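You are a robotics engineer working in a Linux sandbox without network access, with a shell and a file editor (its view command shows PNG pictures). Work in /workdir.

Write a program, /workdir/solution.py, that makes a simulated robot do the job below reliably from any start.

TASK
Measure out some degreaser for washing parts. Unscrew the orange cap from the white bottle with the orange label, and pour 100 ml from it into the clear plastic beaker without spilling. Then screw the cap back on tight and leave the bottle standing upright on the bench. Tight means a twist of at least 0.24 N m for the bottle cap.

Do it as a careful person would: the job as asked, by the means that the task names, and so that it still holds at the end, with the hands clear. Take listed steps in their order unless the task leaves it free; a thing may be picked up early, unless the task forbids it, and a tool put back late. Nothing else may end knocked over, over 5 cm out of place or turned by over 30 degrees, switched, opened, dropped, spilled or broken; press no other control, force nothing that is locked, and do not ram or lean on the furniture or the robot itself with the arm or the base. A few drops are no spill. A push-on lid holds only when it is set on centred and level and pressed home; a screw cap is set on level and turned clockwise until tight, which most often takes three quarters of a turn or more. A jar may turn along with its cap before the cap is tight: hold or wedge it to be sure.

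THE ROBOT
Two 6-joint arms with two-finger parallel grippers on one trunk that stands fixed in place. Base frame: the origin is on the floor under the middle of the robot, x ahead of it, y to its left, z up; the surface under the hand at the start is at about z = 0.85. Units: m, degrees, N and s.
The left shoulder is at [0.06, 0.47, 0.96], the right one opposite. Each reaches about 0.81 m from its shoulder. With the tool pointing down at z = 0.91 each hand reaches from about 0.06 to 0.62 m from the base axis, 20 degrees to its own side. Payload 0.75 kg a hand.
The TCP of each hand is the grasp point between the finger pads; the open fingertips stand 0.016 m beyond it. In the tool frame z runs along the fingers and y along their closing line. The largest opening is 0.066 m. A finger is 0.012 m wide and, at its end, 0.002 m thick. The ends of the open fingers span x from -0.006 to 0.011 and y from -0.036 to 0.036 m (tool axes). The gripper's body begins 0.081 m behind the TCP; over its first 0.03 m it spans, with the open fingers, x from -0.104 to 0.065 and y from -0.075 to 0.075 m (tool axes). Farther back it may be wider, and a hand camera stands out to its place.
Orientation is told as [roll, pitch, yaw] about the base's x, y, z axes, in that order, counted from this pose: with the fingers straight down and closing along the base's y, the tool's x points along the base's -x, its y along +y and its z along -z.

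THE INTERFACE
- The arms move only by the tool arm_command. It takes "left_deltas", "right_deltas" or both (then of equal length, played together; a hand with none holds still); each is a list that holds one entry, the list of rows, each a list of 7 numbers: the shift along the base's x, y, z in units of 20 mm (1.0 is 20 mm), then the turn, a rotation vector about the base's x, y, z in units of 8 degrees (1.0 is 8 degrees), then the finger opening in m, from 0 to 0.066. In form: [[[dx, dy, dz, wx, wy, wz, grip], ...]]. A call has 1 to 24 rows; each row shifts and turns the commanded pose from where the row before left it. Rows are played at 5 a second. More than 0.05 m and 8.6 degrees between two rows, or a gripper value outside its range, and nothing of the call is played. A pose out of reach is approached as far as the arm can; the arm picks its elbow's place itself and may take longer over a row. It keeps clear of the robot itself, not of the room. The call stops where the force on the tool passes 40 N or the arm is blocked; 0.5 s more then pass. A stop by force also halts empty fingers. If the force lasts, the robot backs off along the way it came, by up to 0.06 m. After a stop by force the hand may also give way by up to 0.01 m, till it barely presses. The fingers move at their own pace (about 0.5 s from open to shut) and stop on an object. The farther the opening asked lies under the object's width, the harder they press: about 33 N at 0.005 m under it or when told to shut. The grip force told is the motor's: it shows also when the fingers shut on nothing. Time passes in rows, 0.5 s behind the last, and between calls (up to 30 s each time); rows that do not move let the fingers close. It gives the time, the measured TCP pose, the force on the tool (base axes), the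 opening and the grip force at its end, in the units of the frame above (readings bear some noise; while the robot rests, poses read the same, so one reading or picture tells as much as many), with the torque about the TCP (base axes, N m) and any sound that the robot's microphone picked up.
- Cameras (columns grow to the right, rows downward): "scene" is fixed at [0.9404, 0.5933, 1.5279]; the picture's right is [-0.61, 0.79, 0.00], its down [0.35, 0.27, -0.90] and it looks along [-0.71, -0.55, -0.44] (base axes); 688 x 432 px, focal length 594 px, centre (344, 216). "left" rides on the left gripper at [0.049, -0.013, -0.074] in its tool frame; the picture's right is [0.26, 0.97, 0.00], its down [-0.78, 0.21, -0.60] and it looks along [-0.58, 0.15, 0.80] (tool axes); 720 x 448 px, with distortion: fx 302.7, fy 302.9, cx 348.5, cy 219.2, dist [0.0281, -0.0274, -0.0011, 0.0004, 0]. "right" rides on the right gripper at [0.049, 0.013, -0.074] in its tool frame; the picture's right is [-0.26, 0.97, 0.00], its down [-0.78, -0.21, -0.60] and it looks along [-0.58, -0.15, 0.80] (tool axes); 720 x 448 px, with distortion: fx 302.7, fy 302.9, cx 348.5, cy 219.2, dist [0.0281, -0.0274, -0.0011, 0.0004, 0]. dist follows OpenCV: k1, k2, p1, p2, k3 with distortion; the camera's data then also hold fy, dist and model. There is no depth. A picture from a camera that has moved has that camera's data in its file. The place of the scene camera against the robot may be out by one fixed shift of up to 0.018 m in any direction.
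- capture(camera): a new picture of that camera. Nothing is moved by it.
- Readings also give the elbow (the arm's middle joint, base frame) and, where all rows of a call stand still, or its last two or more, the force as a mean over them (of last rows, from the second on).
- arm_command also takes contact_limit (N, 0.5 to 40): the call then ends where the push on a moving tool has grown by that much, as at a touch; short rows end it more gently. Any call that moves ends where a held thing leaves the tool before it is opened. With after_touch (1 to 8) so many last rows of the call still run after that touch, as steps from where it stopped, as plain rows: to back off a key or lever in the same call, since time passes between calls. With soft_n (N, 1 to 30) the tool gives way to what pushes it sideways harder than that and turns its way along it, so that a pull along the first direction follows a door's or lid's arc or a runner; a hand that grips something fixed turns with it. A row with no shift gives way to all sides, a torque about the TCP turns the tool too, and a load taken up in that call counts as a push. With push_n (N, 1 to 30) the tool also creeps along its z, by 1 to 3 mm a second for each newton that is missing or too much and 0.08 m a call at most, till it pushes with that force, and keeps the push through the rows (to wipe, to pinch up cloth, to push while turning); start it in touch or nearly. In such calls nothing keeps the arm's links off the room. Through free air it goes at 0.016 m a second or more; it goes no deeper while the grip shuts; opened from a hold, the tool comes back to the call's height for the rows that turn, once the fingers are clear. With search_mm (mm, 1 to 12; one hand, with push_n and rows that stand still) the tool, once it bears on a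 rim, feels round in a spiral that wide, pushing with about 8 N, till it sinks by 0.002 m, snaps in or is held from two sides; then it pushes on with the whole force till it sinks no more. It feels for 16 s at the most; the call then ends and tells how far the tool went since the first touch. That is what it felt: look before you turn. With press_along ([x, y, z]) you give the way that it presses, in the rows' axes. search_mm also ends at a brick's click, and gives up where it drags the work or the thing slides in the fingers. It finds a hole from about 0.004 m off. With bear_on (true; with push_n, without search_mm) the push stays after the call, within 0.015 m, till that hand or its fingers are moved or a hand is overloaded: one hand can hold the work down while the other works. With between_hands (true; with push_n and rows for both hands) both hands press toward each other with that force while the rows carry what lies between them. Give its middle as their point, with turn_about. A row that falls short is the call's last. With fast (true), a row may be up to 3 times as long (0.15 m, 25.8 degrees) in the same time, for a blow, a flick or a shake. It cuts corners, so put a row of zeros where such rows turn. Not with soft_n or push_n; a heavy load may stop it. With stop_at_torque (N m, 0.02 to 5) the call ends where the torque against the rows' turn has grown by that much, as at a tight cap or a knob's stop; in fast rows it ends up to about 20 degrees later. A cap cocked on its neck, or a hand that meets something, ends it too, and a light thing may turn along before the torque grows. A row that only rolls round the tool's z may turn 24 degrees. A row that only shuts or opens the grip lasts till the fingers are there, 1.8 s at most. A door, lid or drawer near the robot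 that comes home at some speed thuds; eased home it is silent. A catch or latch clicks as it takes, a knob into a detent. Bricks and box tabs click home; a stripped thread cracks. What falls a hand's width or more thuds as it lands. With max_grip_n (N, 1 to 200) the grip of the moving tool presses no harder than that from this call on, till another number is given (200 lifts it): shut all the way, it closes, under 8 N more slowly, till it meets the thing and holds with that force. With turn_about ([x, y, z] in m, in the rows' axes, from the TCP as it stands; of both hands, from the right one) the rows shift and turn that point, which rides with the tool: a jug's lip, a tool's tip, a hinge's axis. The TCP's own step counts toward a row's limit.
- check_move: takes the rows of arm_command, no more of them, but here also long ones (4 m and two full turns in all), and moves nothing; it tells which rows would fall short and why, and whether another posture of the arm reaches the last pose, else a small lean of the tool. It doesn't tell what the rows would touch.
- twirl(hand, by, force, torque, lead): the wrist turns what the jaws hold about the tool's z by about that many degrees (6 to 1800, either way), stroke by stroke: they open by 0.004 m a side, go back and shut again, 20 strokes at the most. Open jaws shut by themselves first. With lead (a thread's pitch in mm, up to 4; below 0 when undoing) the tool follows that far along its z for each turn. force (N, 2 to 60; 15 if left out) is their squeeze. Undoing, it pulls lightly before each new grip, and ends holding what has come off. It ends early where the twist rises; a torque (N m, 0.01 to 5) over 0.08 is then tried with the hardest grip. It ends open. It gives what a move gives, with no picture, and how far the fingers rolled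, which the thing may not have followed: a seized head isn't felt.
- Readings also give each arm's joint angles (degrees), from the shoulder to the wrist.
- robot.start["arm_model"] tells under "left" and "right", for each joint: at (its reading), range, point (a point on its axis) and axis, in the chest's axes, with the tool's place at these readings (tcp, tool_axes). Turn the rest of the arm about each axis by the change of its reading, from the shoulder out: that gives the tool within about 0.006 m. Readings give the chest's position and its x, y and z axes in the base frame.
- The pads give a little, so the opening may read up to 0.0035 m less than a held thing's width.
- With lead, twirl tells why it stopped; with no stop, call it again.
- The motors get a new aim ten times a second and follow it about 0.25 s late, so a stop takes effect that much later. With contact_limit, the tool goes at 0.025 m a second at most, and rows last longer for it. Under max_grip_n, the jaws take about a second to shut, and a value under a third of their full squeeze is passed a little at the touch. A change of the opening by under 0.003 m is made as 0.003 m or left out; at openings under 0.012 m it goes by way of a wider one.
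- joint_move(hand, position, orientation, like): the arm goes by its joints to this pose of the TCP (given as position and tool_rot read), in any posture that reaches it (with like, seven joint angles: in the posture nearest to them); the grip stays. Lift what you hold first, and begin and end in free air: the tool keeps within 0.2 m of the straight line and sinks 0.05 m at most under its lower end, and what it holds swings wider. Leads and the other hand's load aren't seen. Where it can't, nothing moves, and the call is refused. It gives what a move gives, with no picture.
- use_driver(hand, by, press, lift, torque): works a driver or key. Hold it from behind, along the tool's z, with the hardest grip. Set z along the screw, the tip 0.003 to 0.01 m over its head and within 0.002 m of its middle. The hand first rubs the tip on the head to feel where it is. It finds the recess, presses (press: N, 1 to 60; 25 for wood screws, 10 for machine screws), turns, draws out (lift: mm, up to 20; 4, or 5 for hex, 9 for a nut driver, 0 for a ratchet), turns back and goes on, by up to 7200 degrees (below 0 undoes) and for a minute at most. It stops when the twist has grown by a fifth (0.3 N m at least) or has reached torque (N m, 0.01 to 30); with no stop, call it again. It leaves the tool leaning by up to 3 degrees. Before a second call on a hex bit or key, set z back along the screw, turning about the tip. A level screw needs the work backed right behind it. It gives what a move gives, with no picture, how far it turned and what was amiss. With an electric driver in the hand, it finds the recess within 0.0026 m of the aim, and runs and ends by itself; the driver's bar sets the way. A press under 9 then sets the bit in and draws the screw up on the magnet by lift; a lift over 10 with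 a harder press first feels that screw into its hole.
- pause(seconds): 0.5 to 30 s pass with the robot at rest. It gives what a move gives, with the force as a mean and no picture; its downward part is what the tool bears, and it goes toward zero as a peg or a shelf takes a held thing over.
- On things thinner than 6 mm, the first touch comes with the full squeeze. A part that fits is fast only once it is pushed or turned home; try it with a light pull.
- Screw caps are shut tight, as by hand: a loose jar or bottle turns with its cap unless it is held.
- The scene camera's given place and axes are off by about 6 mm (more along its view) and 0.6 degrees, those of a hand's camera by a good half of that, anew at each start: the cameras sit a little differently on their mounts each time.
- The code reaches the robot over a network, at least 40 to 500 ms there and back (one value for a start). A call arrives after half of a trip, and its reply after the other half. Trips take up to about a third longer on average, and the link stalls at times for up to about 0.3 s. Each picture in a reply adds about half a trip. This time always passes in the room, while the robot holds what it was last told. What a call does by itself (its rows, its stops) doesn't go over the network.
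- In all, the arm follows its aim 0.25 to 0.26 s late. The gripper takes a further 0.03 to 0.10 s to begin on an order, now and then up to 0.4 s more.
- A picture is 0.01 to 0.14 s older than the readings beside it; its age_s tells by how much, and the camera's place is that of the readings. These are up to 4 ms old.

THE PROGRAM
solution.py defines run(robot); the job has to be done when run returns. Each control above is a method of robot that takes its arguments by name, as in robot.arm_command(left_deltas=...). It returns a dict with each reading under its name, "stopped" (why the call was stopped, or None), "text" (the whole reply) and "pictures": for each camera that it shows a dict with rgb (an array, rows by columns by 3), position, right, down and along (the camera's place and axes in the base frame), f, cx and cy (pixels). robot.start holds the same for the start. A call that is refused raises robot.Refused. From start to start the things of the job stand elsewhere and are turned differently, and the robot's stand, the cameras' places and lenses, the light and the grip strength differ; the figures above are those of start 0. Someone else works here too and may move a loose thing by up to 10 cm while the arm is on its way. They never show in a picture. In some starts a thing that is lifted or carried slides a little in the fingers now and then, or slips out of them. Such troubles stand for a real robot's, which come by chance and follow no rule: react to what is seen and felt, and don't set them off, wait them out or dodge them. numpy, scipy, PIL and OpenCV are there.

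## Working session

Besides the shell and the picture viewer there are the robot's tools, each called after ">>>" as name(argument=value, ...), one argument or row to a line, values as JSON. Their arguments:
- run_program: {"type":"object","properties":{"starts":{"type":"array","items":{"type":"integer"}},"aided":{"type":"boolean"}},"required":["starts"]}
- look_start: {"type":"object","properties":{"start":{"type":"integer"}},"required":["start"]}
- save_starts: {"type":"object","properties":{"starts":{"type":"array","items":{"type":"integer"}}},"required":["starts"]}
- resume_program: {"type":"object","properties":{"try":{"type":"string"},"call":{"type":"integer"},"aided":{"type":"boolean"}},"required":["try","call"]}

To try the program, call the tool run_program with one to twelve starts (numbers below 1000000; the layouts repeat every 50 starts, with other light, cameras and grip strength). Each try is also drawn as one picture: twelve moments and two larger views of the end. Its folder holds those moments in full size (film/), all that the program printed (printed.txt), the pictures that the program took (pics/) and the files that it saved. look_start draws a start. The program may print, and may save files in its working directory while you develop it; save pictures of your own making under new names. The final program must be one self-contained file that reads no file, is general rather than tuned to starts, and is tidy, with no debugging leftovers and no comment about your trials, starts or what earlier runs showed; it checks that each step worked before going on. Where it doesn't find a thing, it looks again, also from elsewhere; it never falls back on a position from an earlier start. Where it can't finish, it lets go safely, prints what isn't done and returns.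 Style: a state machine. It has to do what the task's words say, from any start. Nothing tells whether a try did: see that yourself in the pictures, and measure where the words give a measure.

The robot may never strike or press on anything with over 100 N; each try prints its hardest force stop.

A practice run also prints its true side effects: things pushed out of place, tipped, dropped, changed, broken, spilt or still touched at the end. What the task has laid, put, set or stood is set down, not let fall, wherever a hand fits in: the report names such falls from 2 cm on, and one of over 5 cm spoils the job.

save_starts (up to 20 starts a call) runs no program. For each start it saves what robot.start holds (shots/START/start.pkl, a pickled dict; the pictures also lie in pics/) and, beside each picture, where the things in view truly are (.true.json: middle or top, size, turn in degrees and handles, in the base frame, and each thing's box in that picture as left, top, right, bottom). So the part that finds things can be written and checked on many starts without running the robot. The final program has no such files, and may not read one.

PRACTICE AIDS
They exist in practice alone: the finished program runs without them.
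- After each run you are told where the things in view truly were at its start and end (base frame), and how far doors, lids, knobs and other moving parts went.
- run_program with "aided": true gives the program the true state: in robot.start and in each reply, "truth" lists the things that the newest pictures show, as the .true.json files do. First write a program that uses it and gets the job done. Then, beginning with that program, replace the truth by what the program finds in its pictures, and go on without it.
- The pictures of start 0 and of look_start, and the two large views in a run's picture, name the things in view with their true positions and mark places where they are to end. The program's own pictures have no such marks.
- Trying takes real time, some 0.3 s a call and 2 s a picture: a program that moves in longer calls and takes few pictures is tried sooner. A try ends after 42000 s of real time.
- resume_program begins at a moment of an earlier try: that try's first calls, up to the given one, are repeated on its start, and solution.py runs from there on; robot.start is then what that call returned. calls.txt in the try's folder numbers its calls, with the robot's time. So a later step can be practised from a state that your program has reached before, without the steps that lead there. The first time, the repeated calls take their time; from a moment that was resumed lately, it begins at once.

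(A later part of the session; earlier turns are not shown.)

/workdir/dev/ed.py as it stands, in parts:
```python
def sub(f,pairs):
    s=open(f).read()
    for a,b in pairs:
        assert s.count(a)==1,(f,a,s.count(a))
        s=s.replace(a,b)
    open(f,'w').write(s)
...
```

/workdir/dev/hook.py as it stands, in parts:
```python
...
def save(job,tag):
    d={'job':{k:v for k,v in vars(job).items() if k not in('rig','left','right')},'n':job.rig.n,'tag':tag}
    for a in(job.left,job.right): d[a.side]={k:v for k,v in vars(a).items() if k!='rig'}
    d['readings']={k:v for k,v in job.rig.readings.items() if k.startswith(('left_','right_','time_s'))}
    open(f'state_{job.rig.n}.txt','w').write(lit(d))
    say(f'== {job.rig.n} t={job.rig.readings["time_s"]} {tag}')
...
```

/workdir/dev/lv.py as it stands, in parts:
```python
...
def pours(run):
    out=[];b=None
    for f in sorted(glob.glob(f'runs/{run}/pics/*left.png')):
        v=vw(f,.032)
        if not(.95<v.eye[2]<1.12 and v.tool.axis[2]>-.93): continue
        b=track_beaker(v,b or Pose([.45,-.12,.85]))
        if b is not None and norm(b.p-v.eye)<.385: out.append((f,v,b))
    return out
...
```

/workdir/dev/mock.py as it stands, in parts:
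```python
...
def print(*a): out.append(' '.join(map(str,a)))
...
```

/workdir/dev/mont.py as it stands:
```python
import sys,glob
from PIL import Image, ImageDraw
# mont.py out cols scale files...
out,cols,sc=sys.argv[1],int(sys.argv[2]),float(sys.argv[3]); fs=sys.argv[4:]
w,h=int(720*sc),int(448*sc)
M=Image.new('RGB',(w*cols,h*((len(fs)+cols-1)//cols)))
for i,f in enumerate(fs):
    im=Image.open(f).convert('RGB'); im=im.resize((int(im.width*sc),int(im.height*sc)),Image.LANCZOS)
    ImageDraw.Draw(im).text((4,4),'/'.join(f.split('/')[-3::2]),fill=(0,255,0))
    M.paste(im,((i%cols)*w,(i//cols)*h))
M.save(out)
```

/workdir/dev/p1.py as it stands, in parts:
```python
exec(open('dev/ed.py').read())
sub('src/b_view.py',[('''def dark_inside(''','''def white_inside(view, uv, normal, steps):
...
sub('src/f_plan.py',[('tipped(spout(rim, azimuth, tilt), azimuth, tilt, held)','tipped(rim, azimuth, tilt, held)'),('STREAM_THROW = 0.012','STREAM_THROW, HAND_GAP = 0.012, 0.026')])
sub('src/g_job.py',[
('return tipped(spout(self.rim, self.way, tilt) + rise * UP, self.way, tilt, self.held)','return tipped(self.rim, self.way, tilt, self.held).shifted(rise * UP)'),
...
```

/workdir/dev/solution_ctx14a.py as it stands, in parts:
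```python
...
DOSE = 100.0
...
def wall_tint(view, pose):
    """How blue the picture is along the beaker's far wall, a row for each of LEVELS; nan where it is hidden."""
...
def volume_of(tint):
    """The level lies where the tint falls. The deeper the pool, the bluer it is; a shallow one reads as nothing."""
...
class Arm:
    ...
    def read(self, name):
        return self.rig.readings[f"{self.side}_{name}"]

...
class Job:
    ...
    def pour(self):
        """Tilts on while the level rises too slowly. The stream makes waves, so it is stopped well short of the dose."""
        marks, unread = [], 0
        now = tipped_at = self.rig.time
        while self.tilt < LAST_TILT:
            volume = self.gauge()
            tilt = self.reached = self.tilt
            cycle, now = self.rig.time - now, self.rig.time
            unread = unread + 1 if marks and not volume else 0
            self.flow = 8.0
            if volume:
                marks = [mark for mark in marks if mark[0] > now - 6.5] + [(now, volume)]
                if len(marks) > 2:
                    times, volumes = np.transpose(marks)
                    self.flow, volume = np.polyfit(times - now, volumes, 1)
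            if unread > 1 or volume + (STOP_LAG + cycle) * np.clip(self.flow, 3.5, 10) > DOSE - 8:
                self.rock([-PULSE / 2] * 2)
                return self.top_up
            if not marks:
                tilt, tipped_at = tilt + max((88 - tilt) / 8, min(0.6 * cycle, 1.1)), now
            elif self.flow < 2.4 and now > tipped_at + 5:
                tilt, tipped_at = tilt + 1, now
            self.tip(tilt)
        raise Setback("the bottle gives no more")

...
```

```bash
cd /workdir && cat dev/vis.py | head -30; cat > dev/t70.py <<'E'
import sys
exec(open('dev/lv.py').read().split("if __name__")[0])
for run in sys.argv[1:]:
    P=pours(run); dry=wall_tint(*P[0][1:]); out=[]
    for f,v,b in P:
        try: a=volume_of(wall_tint(v,b)-dry)
        except Setback: a=-1
        out.append(f'{f[-12:-9]}:{a:.0f}')
    print(run,' '.join(out),flush=True)
E
python3 dev/t70.py 068_start214; python3 dev/lv.py 068_start214 -12; cat runs/068_start214/pics/212_left.json
```

```text
for _f in sorted(__import__('glob').glob('/workdir/src/[a-d]_*.py')): exec(open(_f).read())
exec(open('/workdir/dev/util.py').read())
np.set_printoptions(precision=4, suppress=True, linewidth=200)
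def draw(view,pose,contours,box=None,size=500,pad=12):
    uv=np.vstack([view.project(pose.place(c[0])) for c in contours if len(c[0])])
    if box is None:
        lo,hi=uv.min(0)-pad,uv.max(0)+pad; c=(lo+hi)/2; r=(hi-lo).max()/2
    else: c,r=np.array(box[:2]),box[2]
    k=size/(2*r); A=np.array([[k,0,-k*(c[0]-r)],[0,k,-k*(c[1]-r)]])
    im=cv2.warpAffine(view.rgb.astype(np.uint8),A,(size,size),flags=cv2.INTER_CUBIC)
    for p in uv: cv2.circle(im,tuple(int(round(x*16)) for x in A@[*p,1]),20,(0,255,0),-1,cv2.LINE_AA,4)
    return im
R0=np.diag([-1.,1,-1])
MOUNT={h:Pose([.0486,s*.0133,-.074],np.array([[-s*.256,.9667,0],[-.7762,-s*.2055,-.596],[-.5763,-s*.1526,.803]]).T) for h,s in (('left',-1),('right',1))}
def vw(f,w=.066):
    c=load(f); h=f[:-4].split('_')[-1]
    if h=='scene': return View(c)
    return View(c,Pose(c['position'],np.array([c['right'],c['down'],c['along']]).T)@MOUNT[h].inverse,w)
068_start214 148:0 149:0 151:0 154:0 156:0 158:0 160:0 162:0 164:0 166:0 169:0 171:0 173:0 175:0 177:0 179:34 181:47 184:49 186:49 188:60 190:55 192:61 194:65 196:72 198:68 201:80 203:74 205:80 207:79 209:101 212:109
{"position": [0.373, 0.0366, 1.0358], "right": [0.6249, -0.4447, 0.6417], "down": [-0.7793, -0.4053, 0.4781], "along": [0.0475, -0.7988, -0.5998], "f": 302.7, "cx": 348.5, "cy": 219.2, "fy": 302.9, "dist": [0.0281, -0.0274, -0.0011, 0.0004, 0], "model": "radial", "age_s": 0.04}
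```

View /workdir/dev/v.png

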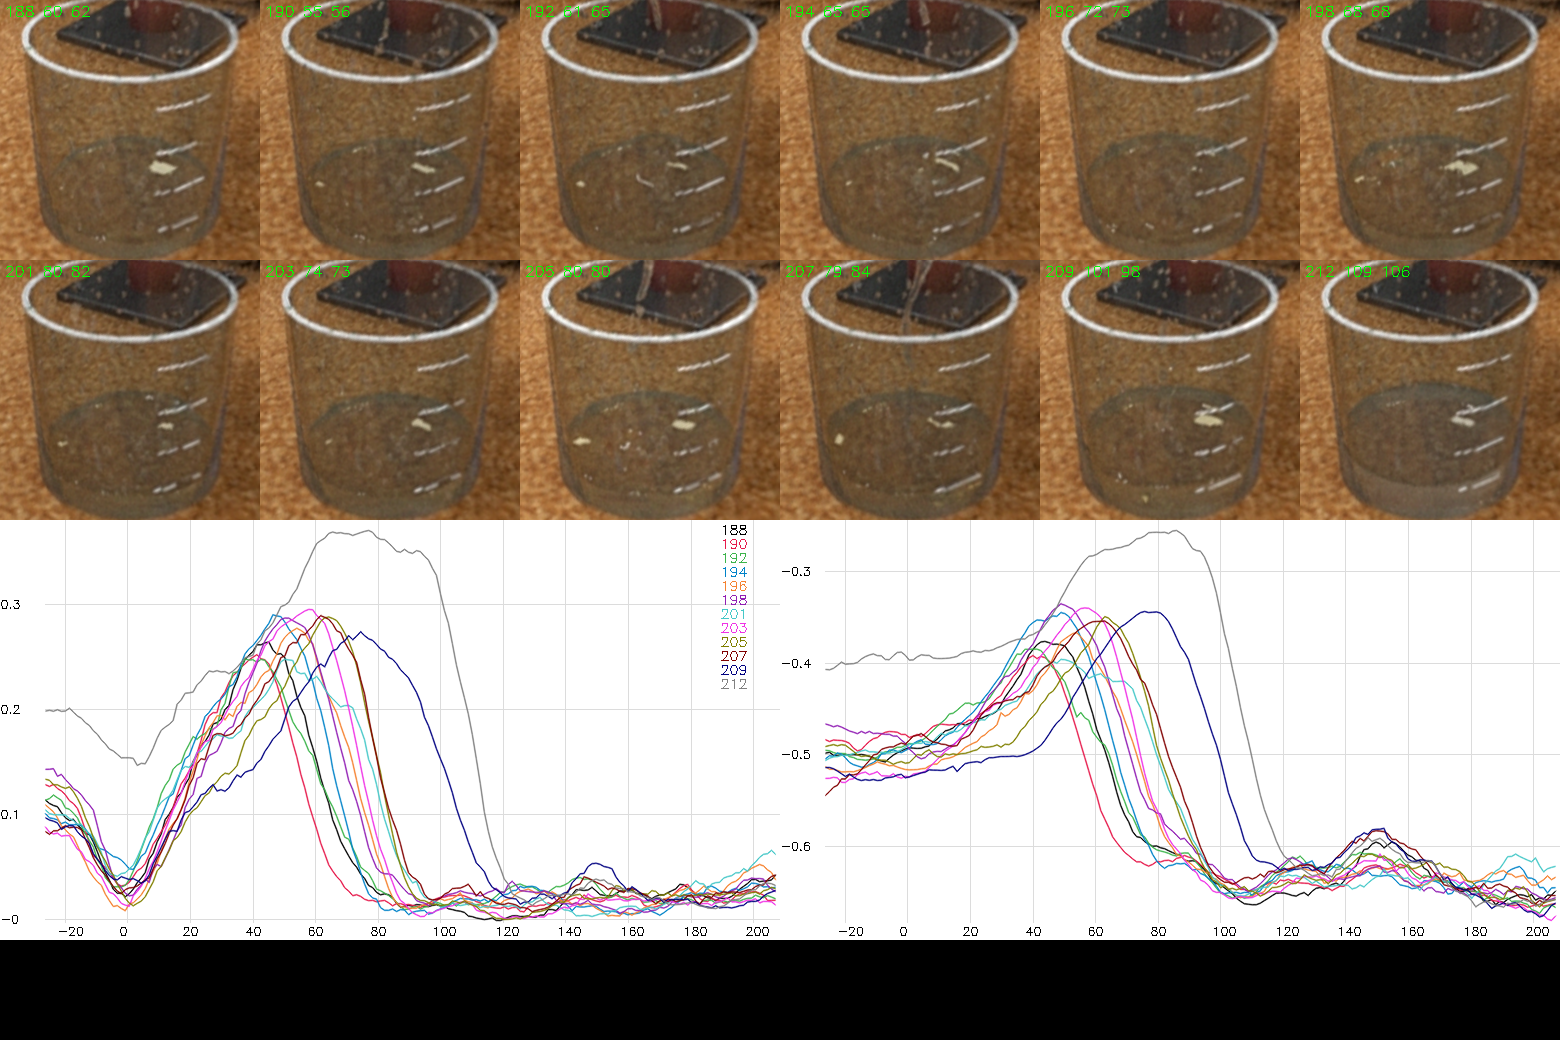

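```bash
cd /workdir && cat > dev/t71.py <<'E'
import re,glob,sys
for f in sorted(glob.glob('runs/06[5-7]_start*/log.txt')):
    out=[]
    for l in open(f):
        m=re.search(r't=([\d.]+)\] gauge tilt ([\d.]+)/([\d.]+) V=([\d.]+)',l)
        if m and (float(m[4])>0 or out): out.append(f'{float(m[2]):.1f}/{float(m[3]):.1f}:{float(m[4]):.0f}')
        if 'top_up' in l and l.startswith('=='): out.append('|')
    if out: print(f.split('/')[1],' '.join(out),'\n')
E
python3 dev/t71.py
```

```text
065_start12 86.0/85.2:30 86.0/85.2:31 86.0/85.2:46 86.0/85.3:43 86.0/85.3:45 87.0/86.2:51 87.0/86.3:69 87.0/86.3:61 87.0/86.3:67 87.0/86.3:67 88.0/87.4:67 88.0/87.5:73 88.0/87.5:81 88.0/87.5:85 | 83.0/83.0:86 83.3/83.0:93 83.6/83.5:100 

065_start30 82.3/81.5:39 82.3/81.5:54 82.3/81.5:47 83.3/82.5:66 83.3/82.8:70 83.3/82.8:70 83.3/82.9:82 | 78.3/78.5:87 78.6/78.6:94 78.9/78.5:97 78.9/79.0:98 

065_start41 86.0/86.0:36 86.0/86.0:45 86.0/86.0:36 86.0/86.0:50 86.0/86.0:63 86.0/86.0:68 86.0/86.0:64 86.0/86.0:66 87.0/87.7:69 87.0/88.2:76 87.0/88.7:80 87.0/88.6:89 | 82.0/83.8:96 82.0/82.8:97 82.0/82.3:98 

065_start45 86.2/87.0:29 86.2/87.0:32 86.2/87.0:57 86.2/87.0:42 86.2/86.9:52 86.2/86.9:48 87.2/87.7:55 87.2/87.7:67 87.2/87.7:65 87.2/87.7:64 87.2/87.7:66 88.2/88.7:62 88.2/88.7:68 88.2/88.8:68 88.2/88.8:76 89.2/89.9:79 89.2/89.9:89 | 84.2/85.3:90 84.2/85.2:94 84.5/85.4:98 84.5/85.2:98 84.8/85.6:99 

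065_start48 87.8/88.0:44 87.8/88.0:52 87.8/88.0:65 87.8/87.9:71 87.8/87.9:78 | 82.8/83.0:74 83.5/83.9:85 84.0/84.6:93 84.3/84.6:99 

065_start49 85.3/85.9:35 85.3/85.9:0 85.3/85.9:45 85.3/86.0:53 85.3/85.9:54 85.3/85.9:65 85.3/85.8:57 85.3/85.8:63 86.3/86.8:61 86.3/86.8:69 86.3/86.8:72 86.3/86.7:75 86.3/86.7:78 86.3/86.4:78 86.3/85.6:86 | 81.3/80.8:78 81.8/81.3:78 82.7/82.2:83 83.5/83.2:86 84.1/83.7:94 84.4/84.1:102 

065_start54 85.1/85.0:35 85.1/85.1:52 85.1/85.1:63 | 80.1/80.2:62 80.7/81.1:73 81.5/81.3:84 82.0/81.8:94 82.3/82.1:101 

065_start8 83.9/83.4:33 83.9/83.5:44 83.9/83.5:50 83.9/83.5:54 83.9/83.5:55 83.9/83.5:56 84.9/84.6:56 84.9/84.7:74 84.9/84.7:61 84.9/84.7:77 84.9/84.7:76 84.9/84.7:74 85.9/86.0:74 85.9/86.0:76 85.9/86.0:92 | 80.9/81.2:91 80.9/81.1:91 81.2/81.9:103 

066_start12 85.0/85.6:31 85.0/85.6:42 85.0/85.6:52 85.0/85.6:59 85.0/85.6:57 85.0/85.6:62 85.0/85.6:59 86.0/86.6:64 86.0/86.6:66 86.0/86.5:72 86.0/86.5:74 86.0/86.4:71 87.0/87.5:76 87.0/88.0:79 87.0/88.0:75 87.0/88.0:90 | 82.0/82.9:97 82.0/82.0:98 

066_start30 82.3/81.9:45 82.3/82.2:48 82.3/82.2:69 82.3/82.2:72 | 77.3/77.3:71 78.0/78.2:79 78.6/79.0:94 78.6/79.2:96 78.6/79.0:98 

066_start41 86.7/86.4:36 86.7/87.4:48 86.7/87.3:61 | 81.7/82.9:70 81.7/82.0:77 82.1/82.0:77 83.0/82.8:83 83.7/83.7:95 83.7/83.3:97 83.7/83.9:98 84.0/83.8:100 

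066_start45 86.8/87.5:31 86.8/87.5:47 86.8/87.5:52 86.8/87.5:54 86.8/87.5:56 86.8/87.5:64 86.8/87.5:57 87.8/88.0:70 87.8/88.2:66 87.8/88.2:67 87.8/88.2:76 87.8/88.2:72 88.8/89.2:76 88.8/89.3:78 88.8/89.3:82 88.8/89.3:81 | 83.8/84.4:88 83.8/84.3:90 84.1/84.5:95 84.4/84.9:97 84.7/85.3:101 

066_start48 86.7/87.3:32 86.7/87.2:50 86.7/87.2:34 87.7/88.2:52 87.7/88.2:75 87.7/88.2:67 | 82.7/83.5:72 83.2/84.0:76 84.0/84.6:84 84.7/85.0:93 85.0/85.8:101 

066_start49 86.0/87.9:51 86.0/87.9:59 86.0/87.9:0 86.0/87.9:73 86.0/87.9:87 | 81.0/83.0:85 81.0/82.3:85 81.3/82.0:85 81.8/82.2:85 82.5/83.0:86 83.1/83.8:92 83.4/84.0:95 83.7/84.5:101 

066_start54 84.9/84.3:35 84.9/84.4:44 84.9/84.4:50 84.9/84.4:54 84.9/84.4:62 84.9/84.4:56 85.9/85.1:57 85.9/85.2:77 85.9/85.2:73 85.9/85.3:77 85.9/85.3:78 | 80.9/80.8:75 81.6/81.4:81 82.3/82.1:92 82.6/82.6:101 

066_start8 82.8/82.8:32 82.8/82.8:41 82.8/82.8:43 82.8/82.8:42 82.8/82.8:52 82.8/82.8:55 82.8/82.9:46 83.8/83.9:55 83.8/83.9:62 83.8/83.9:67 83.8/84.0:66 83.8/84.0:66 84.8/84.7:69 84.8/84.9:87 84.8/84.9:80 | 79.8/80.4:81 80.2/80.5:88 80.5/81.1:103 

067_start200 85.2/84.6:36 85.2/85.4:39 85.2/85.6:44 85.2/85.8:54 85.2/85.8:74 | 80.2/80.9:70 80.7/81.1:80 81.2/82.3:88 81.6/82.0:89 82.1/82.6:95 82.4/82.9:102 

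067_start201 87.8/87.5:38 87.8/88.1:54 87.8/88.5:69 | 82.8/83.9:66 83.4/84.2:78 84.0/84.7:87 84.4/84.2:90 84.8/85.0:93 85.1/85.3:100 

067_start203 86.9/87.0:26 86.9/87.0:41 86.9/87.0:55 86.9/87.0:43 86.9/87.0:60 86.9/87.0:53 86.9/87.0:55 87.9/87.8:57 87.9/87.9:68 87.9/87.8:67 87.9/87.8:70 87.9/87.8:71 87.9/87.8:73 88.9/88.7:71 88.9/88.7:81 88.9/88.6:85 | 83.9/84.3:81 84.2/84.5:87 84.6/84.8:96 84.6/84.4:97 84.6/84.4:97 84.9/84.6:98 85.2/85.0:99 

067_start206 90.1/90.2:22 90.1/90.2:0 90.1/90.2:0 | 85.1/85.3:29 90.1/90.0:29 90.1/90.1:37 90.1/90.1:29 90.1/90.1:33 90.1/90.1:36 91.1/91.0:43 91.1/91.1:42 91.1/91.1:42 91.1/91.1:44 92.1/91.9:45 92.1/91.9:54 92.1/91.9:61 92.1/91.9:57 92.1/91.9:54 93.1/92.9:66 93.1/92.9:74 93.1/93.0:78 93.1/93.0:82 | 88.1/88.7:75 88.6/89.0:84 89.0/89.4:90 89.4/89.9:97 89.4/89.6:97 89.7/90.2:100 

067_start207 86.2/87.3:44 86.2/87.3:55 86.2/87.2:64 86.2/87.2:70 | 81.2/82.0:79 81.2/81.6:78 81.8/81.2:78 82.7/82.0:80 83.7/83.2:89 84.0/83.4:99 

067_start210 87.5/88.4:35 87.5/88.4:58 87.5/88.4:58 87.5/88.4:67 87.5/88.4:68 88.5/89.8:70 88.5/89.7:78 88.5/89.7:88 | 83.5/85.0:90 83.5/84.8:91 83.8/84.0:93 84.1/84.1:93 84.4/84.5:93 84.7/85.0:95 85.0/85.6:97 85.3/85.5:99 

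067_start213 87.1/87.3:42 87.1/87.5:55 87.1/87.5:62 87.1/87.5:68 87.1/87.5:67 87.1/87.5:72 87.1/87.5:71 88.1/88.6:77 88.1/88.6:80 88.1/88.5:85 | 83.1/83.9:90 83.1/83.3:90 83.4/83.4:92 83.7/84.2:97 83.7/83.8:99 

067_start216 84.3/84.2:20 84.3/84.2:37 84.3/84.2:30 84.3/84.2:45 84.3/84.2:53 84.3/84.2:40 85.3/85.4:51 85.3/85.4:66 85.3/85.4:64 85.3/85.4:71 85.3/85.4:74 86.3/86.3:78 86.3/86.3:78 86.3/86.3:80 86.3/86.4:90 | 81.3/81.7:87 81.6/82.0:90 81.9/82.0:94 82.2/82.5:97 82.5/82.5:101 

067_start222 91.4/91.7:34 91.4/91.7:42 91.4/91.7:52 91.4/91.7:59 91.4/91.7:63 91.4/91.7:60 91.4/91.6:63 92.4/92.6:64 92.4/92.6:66 92.4/92.6:69 92.4/92.6:73 93.4/93.3:80 93.4/93.7:89 | 88.4/89.0:88 88.4/88.7:90 88.7/88.8:92 89.0/89.1:98 89.0/89.2:98 89.3/89.7:99 

067_start226 87.1/88.1:41 87.1/88.1:43 87.1/88.0:39 87.1/88.0:50 87.1/88.0:57 87.1/87.9:62 87.1/87.9:56 87.1/87.9:59 87.1/87.9:59 88.1/88.7:66 88.1/88.8:70 88.1/88.8:79 88.1/88.8:79 88.1/88.7:79 | 83.1/84.0:71 84.0/85.1:75 85.0/85.4:88 85.3/85.2:90 85.7/85.6:90 86.1/86.5:98 

067_start228 93.3/93.1:38 93.3/93.1:53 93.3/93.1:56 93.3/93.1:60 93.3/93.1:60 94.3/94.3:70 94.3/94.3:82 | 89.3/90.0:76 89.8/90.1:87 90.1/90.1:88 90.5/90.5:96 90.5/90.9:96 90.8/91.1:102 

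067_start232 91.1/91.2:28 91.1/91.2:30 91.1/91.2:37 92.1/92.4:42 92.1/92.5:52 92.1/92.4:52 93.1/93.0:65 93.1/93.4:75 | 88.1/88.7:72 88.8/89.2:79 89.5/90.1:92 89.5/89.5:95 89.8/89.8:97 90.1/90.2:98 
```

```bash
cd /workdir && ls runs/068_start*/ -d | sed 's#runs/##;s#/##' | xargs -P 4 -n 1 python3 dev/t70.py | sed -E 's/( [0-9]+:0)+ / /' 
```

```text
068_start215 211:39 213:62 216:58 218:74 221:82 224:80 229:84 233:88 238:90 242:97 247:98
068_start211 177:28 179:40 181:43 184:47 186:54 188:54 190:56 192:59 194:57 196:63 198:73 201:67 203:71 205:75 207:81 209:95 212:88 217:88 222:93 226:100
068_start214 179:34 181:47 184:49 186:49 188:60 190:55 192:61 194:65 196:72 198:68 201:80 203:74 205:80 207:79 209:101 212:109
068_start217 186:47 188:55 190:58 192:63 194:65 196:78 198:74 201:78 204:86 209:91 214:91 218:93 223:97 227:98
068_start218 180:41 182:55 184:68 188:61 193:74 197:83 202:95 206:100
068_start219 199:30 202:40 204:54 206:55 208:57 210:58 212:57 215:63 217:69 219:81 222:82 227:88 231:91 236:96 240:98 245:99
068_start220 189:30 191:35 193:48 195:53 197:54 200:57 202:57 204:65 206:69 208:72 210:71 212:77 214:82 217:81 220:90 225:94 229:94 234:94 238:96 243:99
068_start221 200:32 202:39 205:40 207:65 209:67 211:66 213:66 215:71 217:74 219:75 222:78 224:78 226:79 228:81 231:80 236:84 240:92 245:96 250:99
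068_start223 193:32 196:40 198:57 200:62 202:57 204:65 207:80 209:79 212:82 217:86 221:92 226:94 231:101
068_start224 194:33 196:32 198:39 200:32 203:32 205:53 207:55 209:67 211:65 213:70 215:73 217:70 220:68 222:78 224:86 227:90 232:90 236:92 241:93 246:97 250:100
068_start225 215:37 217:56 219:60 221:67 223:68 225:75 227:80 229:80 233:83 237:89 242:92 247:92 251:102
068_start227 192:37 194:50 196:57 198:68 200:62 202:66 205:71 207:78 209:79 212:83 217:87 221:87 226:88 231:94 235:95 240:100
```

```bash
cd /workdir && python3 dev/mont.py dev/v.png 3 0.75 runs/068_start214/pics/{192,198,203,205,207,209}_left.png
```

```text
(no output)
```

View /workdir/dev/v.png

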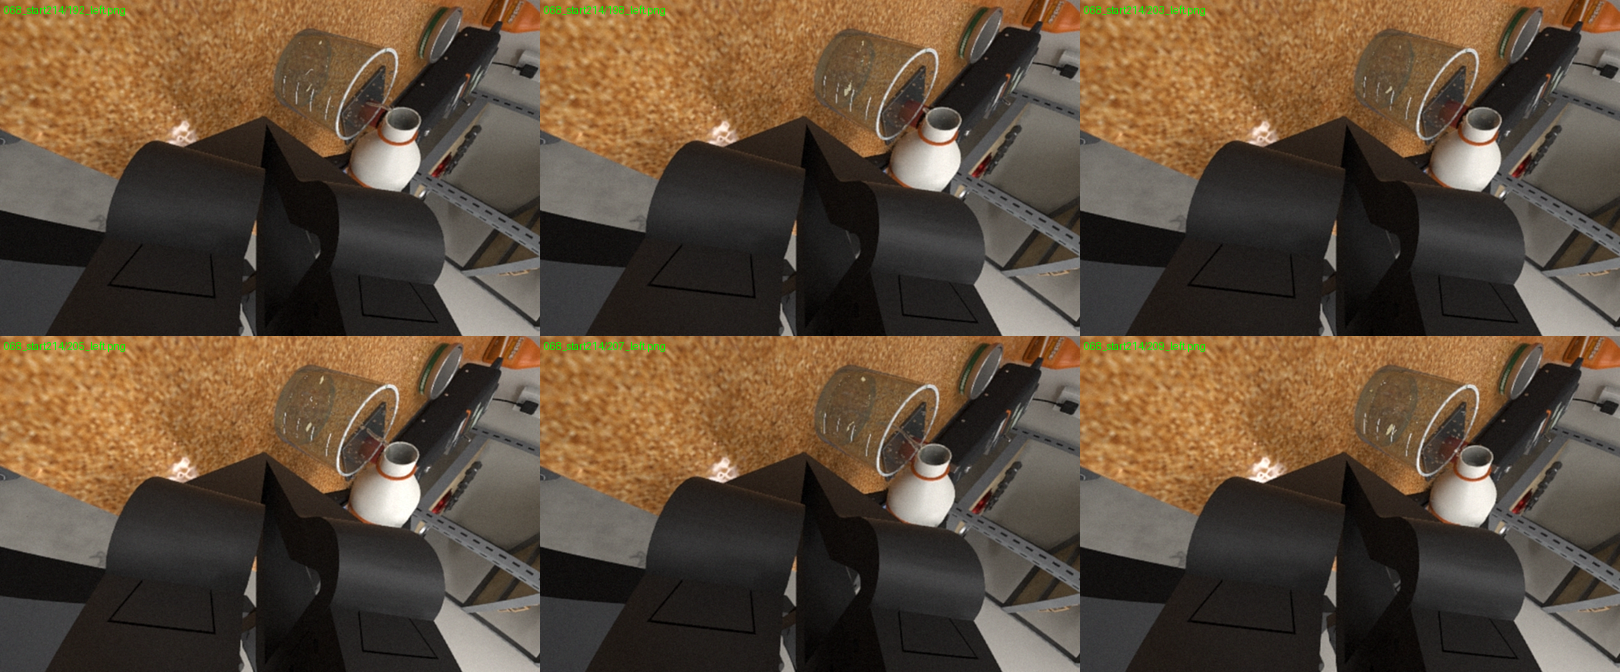

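```bash
cd /workdir && python3 - <<'E'
exec(open('dev/ed.py').read())
sub('src/g_job.py',[("np.clip(self.flow, 3.5, 10) > DOSE - 8","np.clip(self.flow, 6, 10) > DOSE - 8")])
E
dev/mk.sh && diff dev/solution_ctx14a.py solution.py; python3 -m py_compile solution.py && cp solution.py dev/solution_ctx14b.py; head -20 dev/mock.py
```

```text
1756c1756
<             if unread > 1 or volume + (STOP_LAG + cycle) * np.clip(self.flow, 3.5, 10) > DOSE - 8:
---
>             if unread > 1 or volume + (STOP_LAG + cycle) * np.clip(self.flow, 6, 10) > DOSE - 8:
"""crude kinematic mock: python dev/mock.py  (tests state logic only)"""
import glob,sys,random
SRC=open(sys.argv[1]).read() if len(sys.argv)>1 else ''.join(open(f).read() for f in sorted(glob.glob('/workdir/src/*.py')))
exec(SRC)
exec(open('/workdir/dev/util.py').read())
class Robot:
    class Refused(Exception): pass
    def __init__(s,b,k,faults,fill=85.,seed=0):
        s.rng=random.Random(seed); s.f=faults; s.t=0; s.n=0
        s.aim={'left':Pose([.3,.47,1.16],DOWN),'right':Pose([.28,-.215,1.15],DOWN)}; s.pose=dict(s.aim); s.w={'left':.066,'right':.066}; s.open=dict(s.w)
        s.b=Pose([*b[:2],BENCH]); s.k=Pose([*k[:2],BENCH]); s.inR=s.inL=None; s.on=True; s.thread=270.; s.cap=s.b; s.V=0; s.onset=fill; s.tw=0; s.q6=0; s.up=True
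        s.start=s.read(); s.edge=min(b[0],k[0])-.09
    def read(s,stopped=None):
        r={'time_s':s.t,'stopped':stopped,'text':''}
        for h,p in s.pose.items():
            q=joints_for(h,p); q=np.zeros(7) if q is None else q
            if h=='right' and s.up: q[5]=100
            r.update({h+'_position':p.p.tolist(),h+'_tool_rot':told(p.R),h+'_gripper_width':s.w[h],h+'_grip_force':0 if s.open[h] else 33,h+'_joint angles':q.tolist(),h+'_ft_torque':(-s.tw*p.axis).tolist(),h+'_ft_force':[0,0,0]})
        return r
    def tick(s,dt):
```

```bash
cd /workdir && python3 - <<'E'
from PIL import Image, ImageDraw
import glob
fs=sorted(glob.glob('runs/068_start*/film.png'))
M=Image.new('RGB',(4*440,3*300))
for i,f in enumerate(fs):
    im=Image.open(f).convert('RGB').crop((200,660,640,960))
    ImageDraw.Draw(im).text((4,4),f.split('/')[1],fill=(0,255,0)); M.paste(im,(i%4*440,i//4*300))
M.save('dev/z.png')
E
```

```text
(no output)
```

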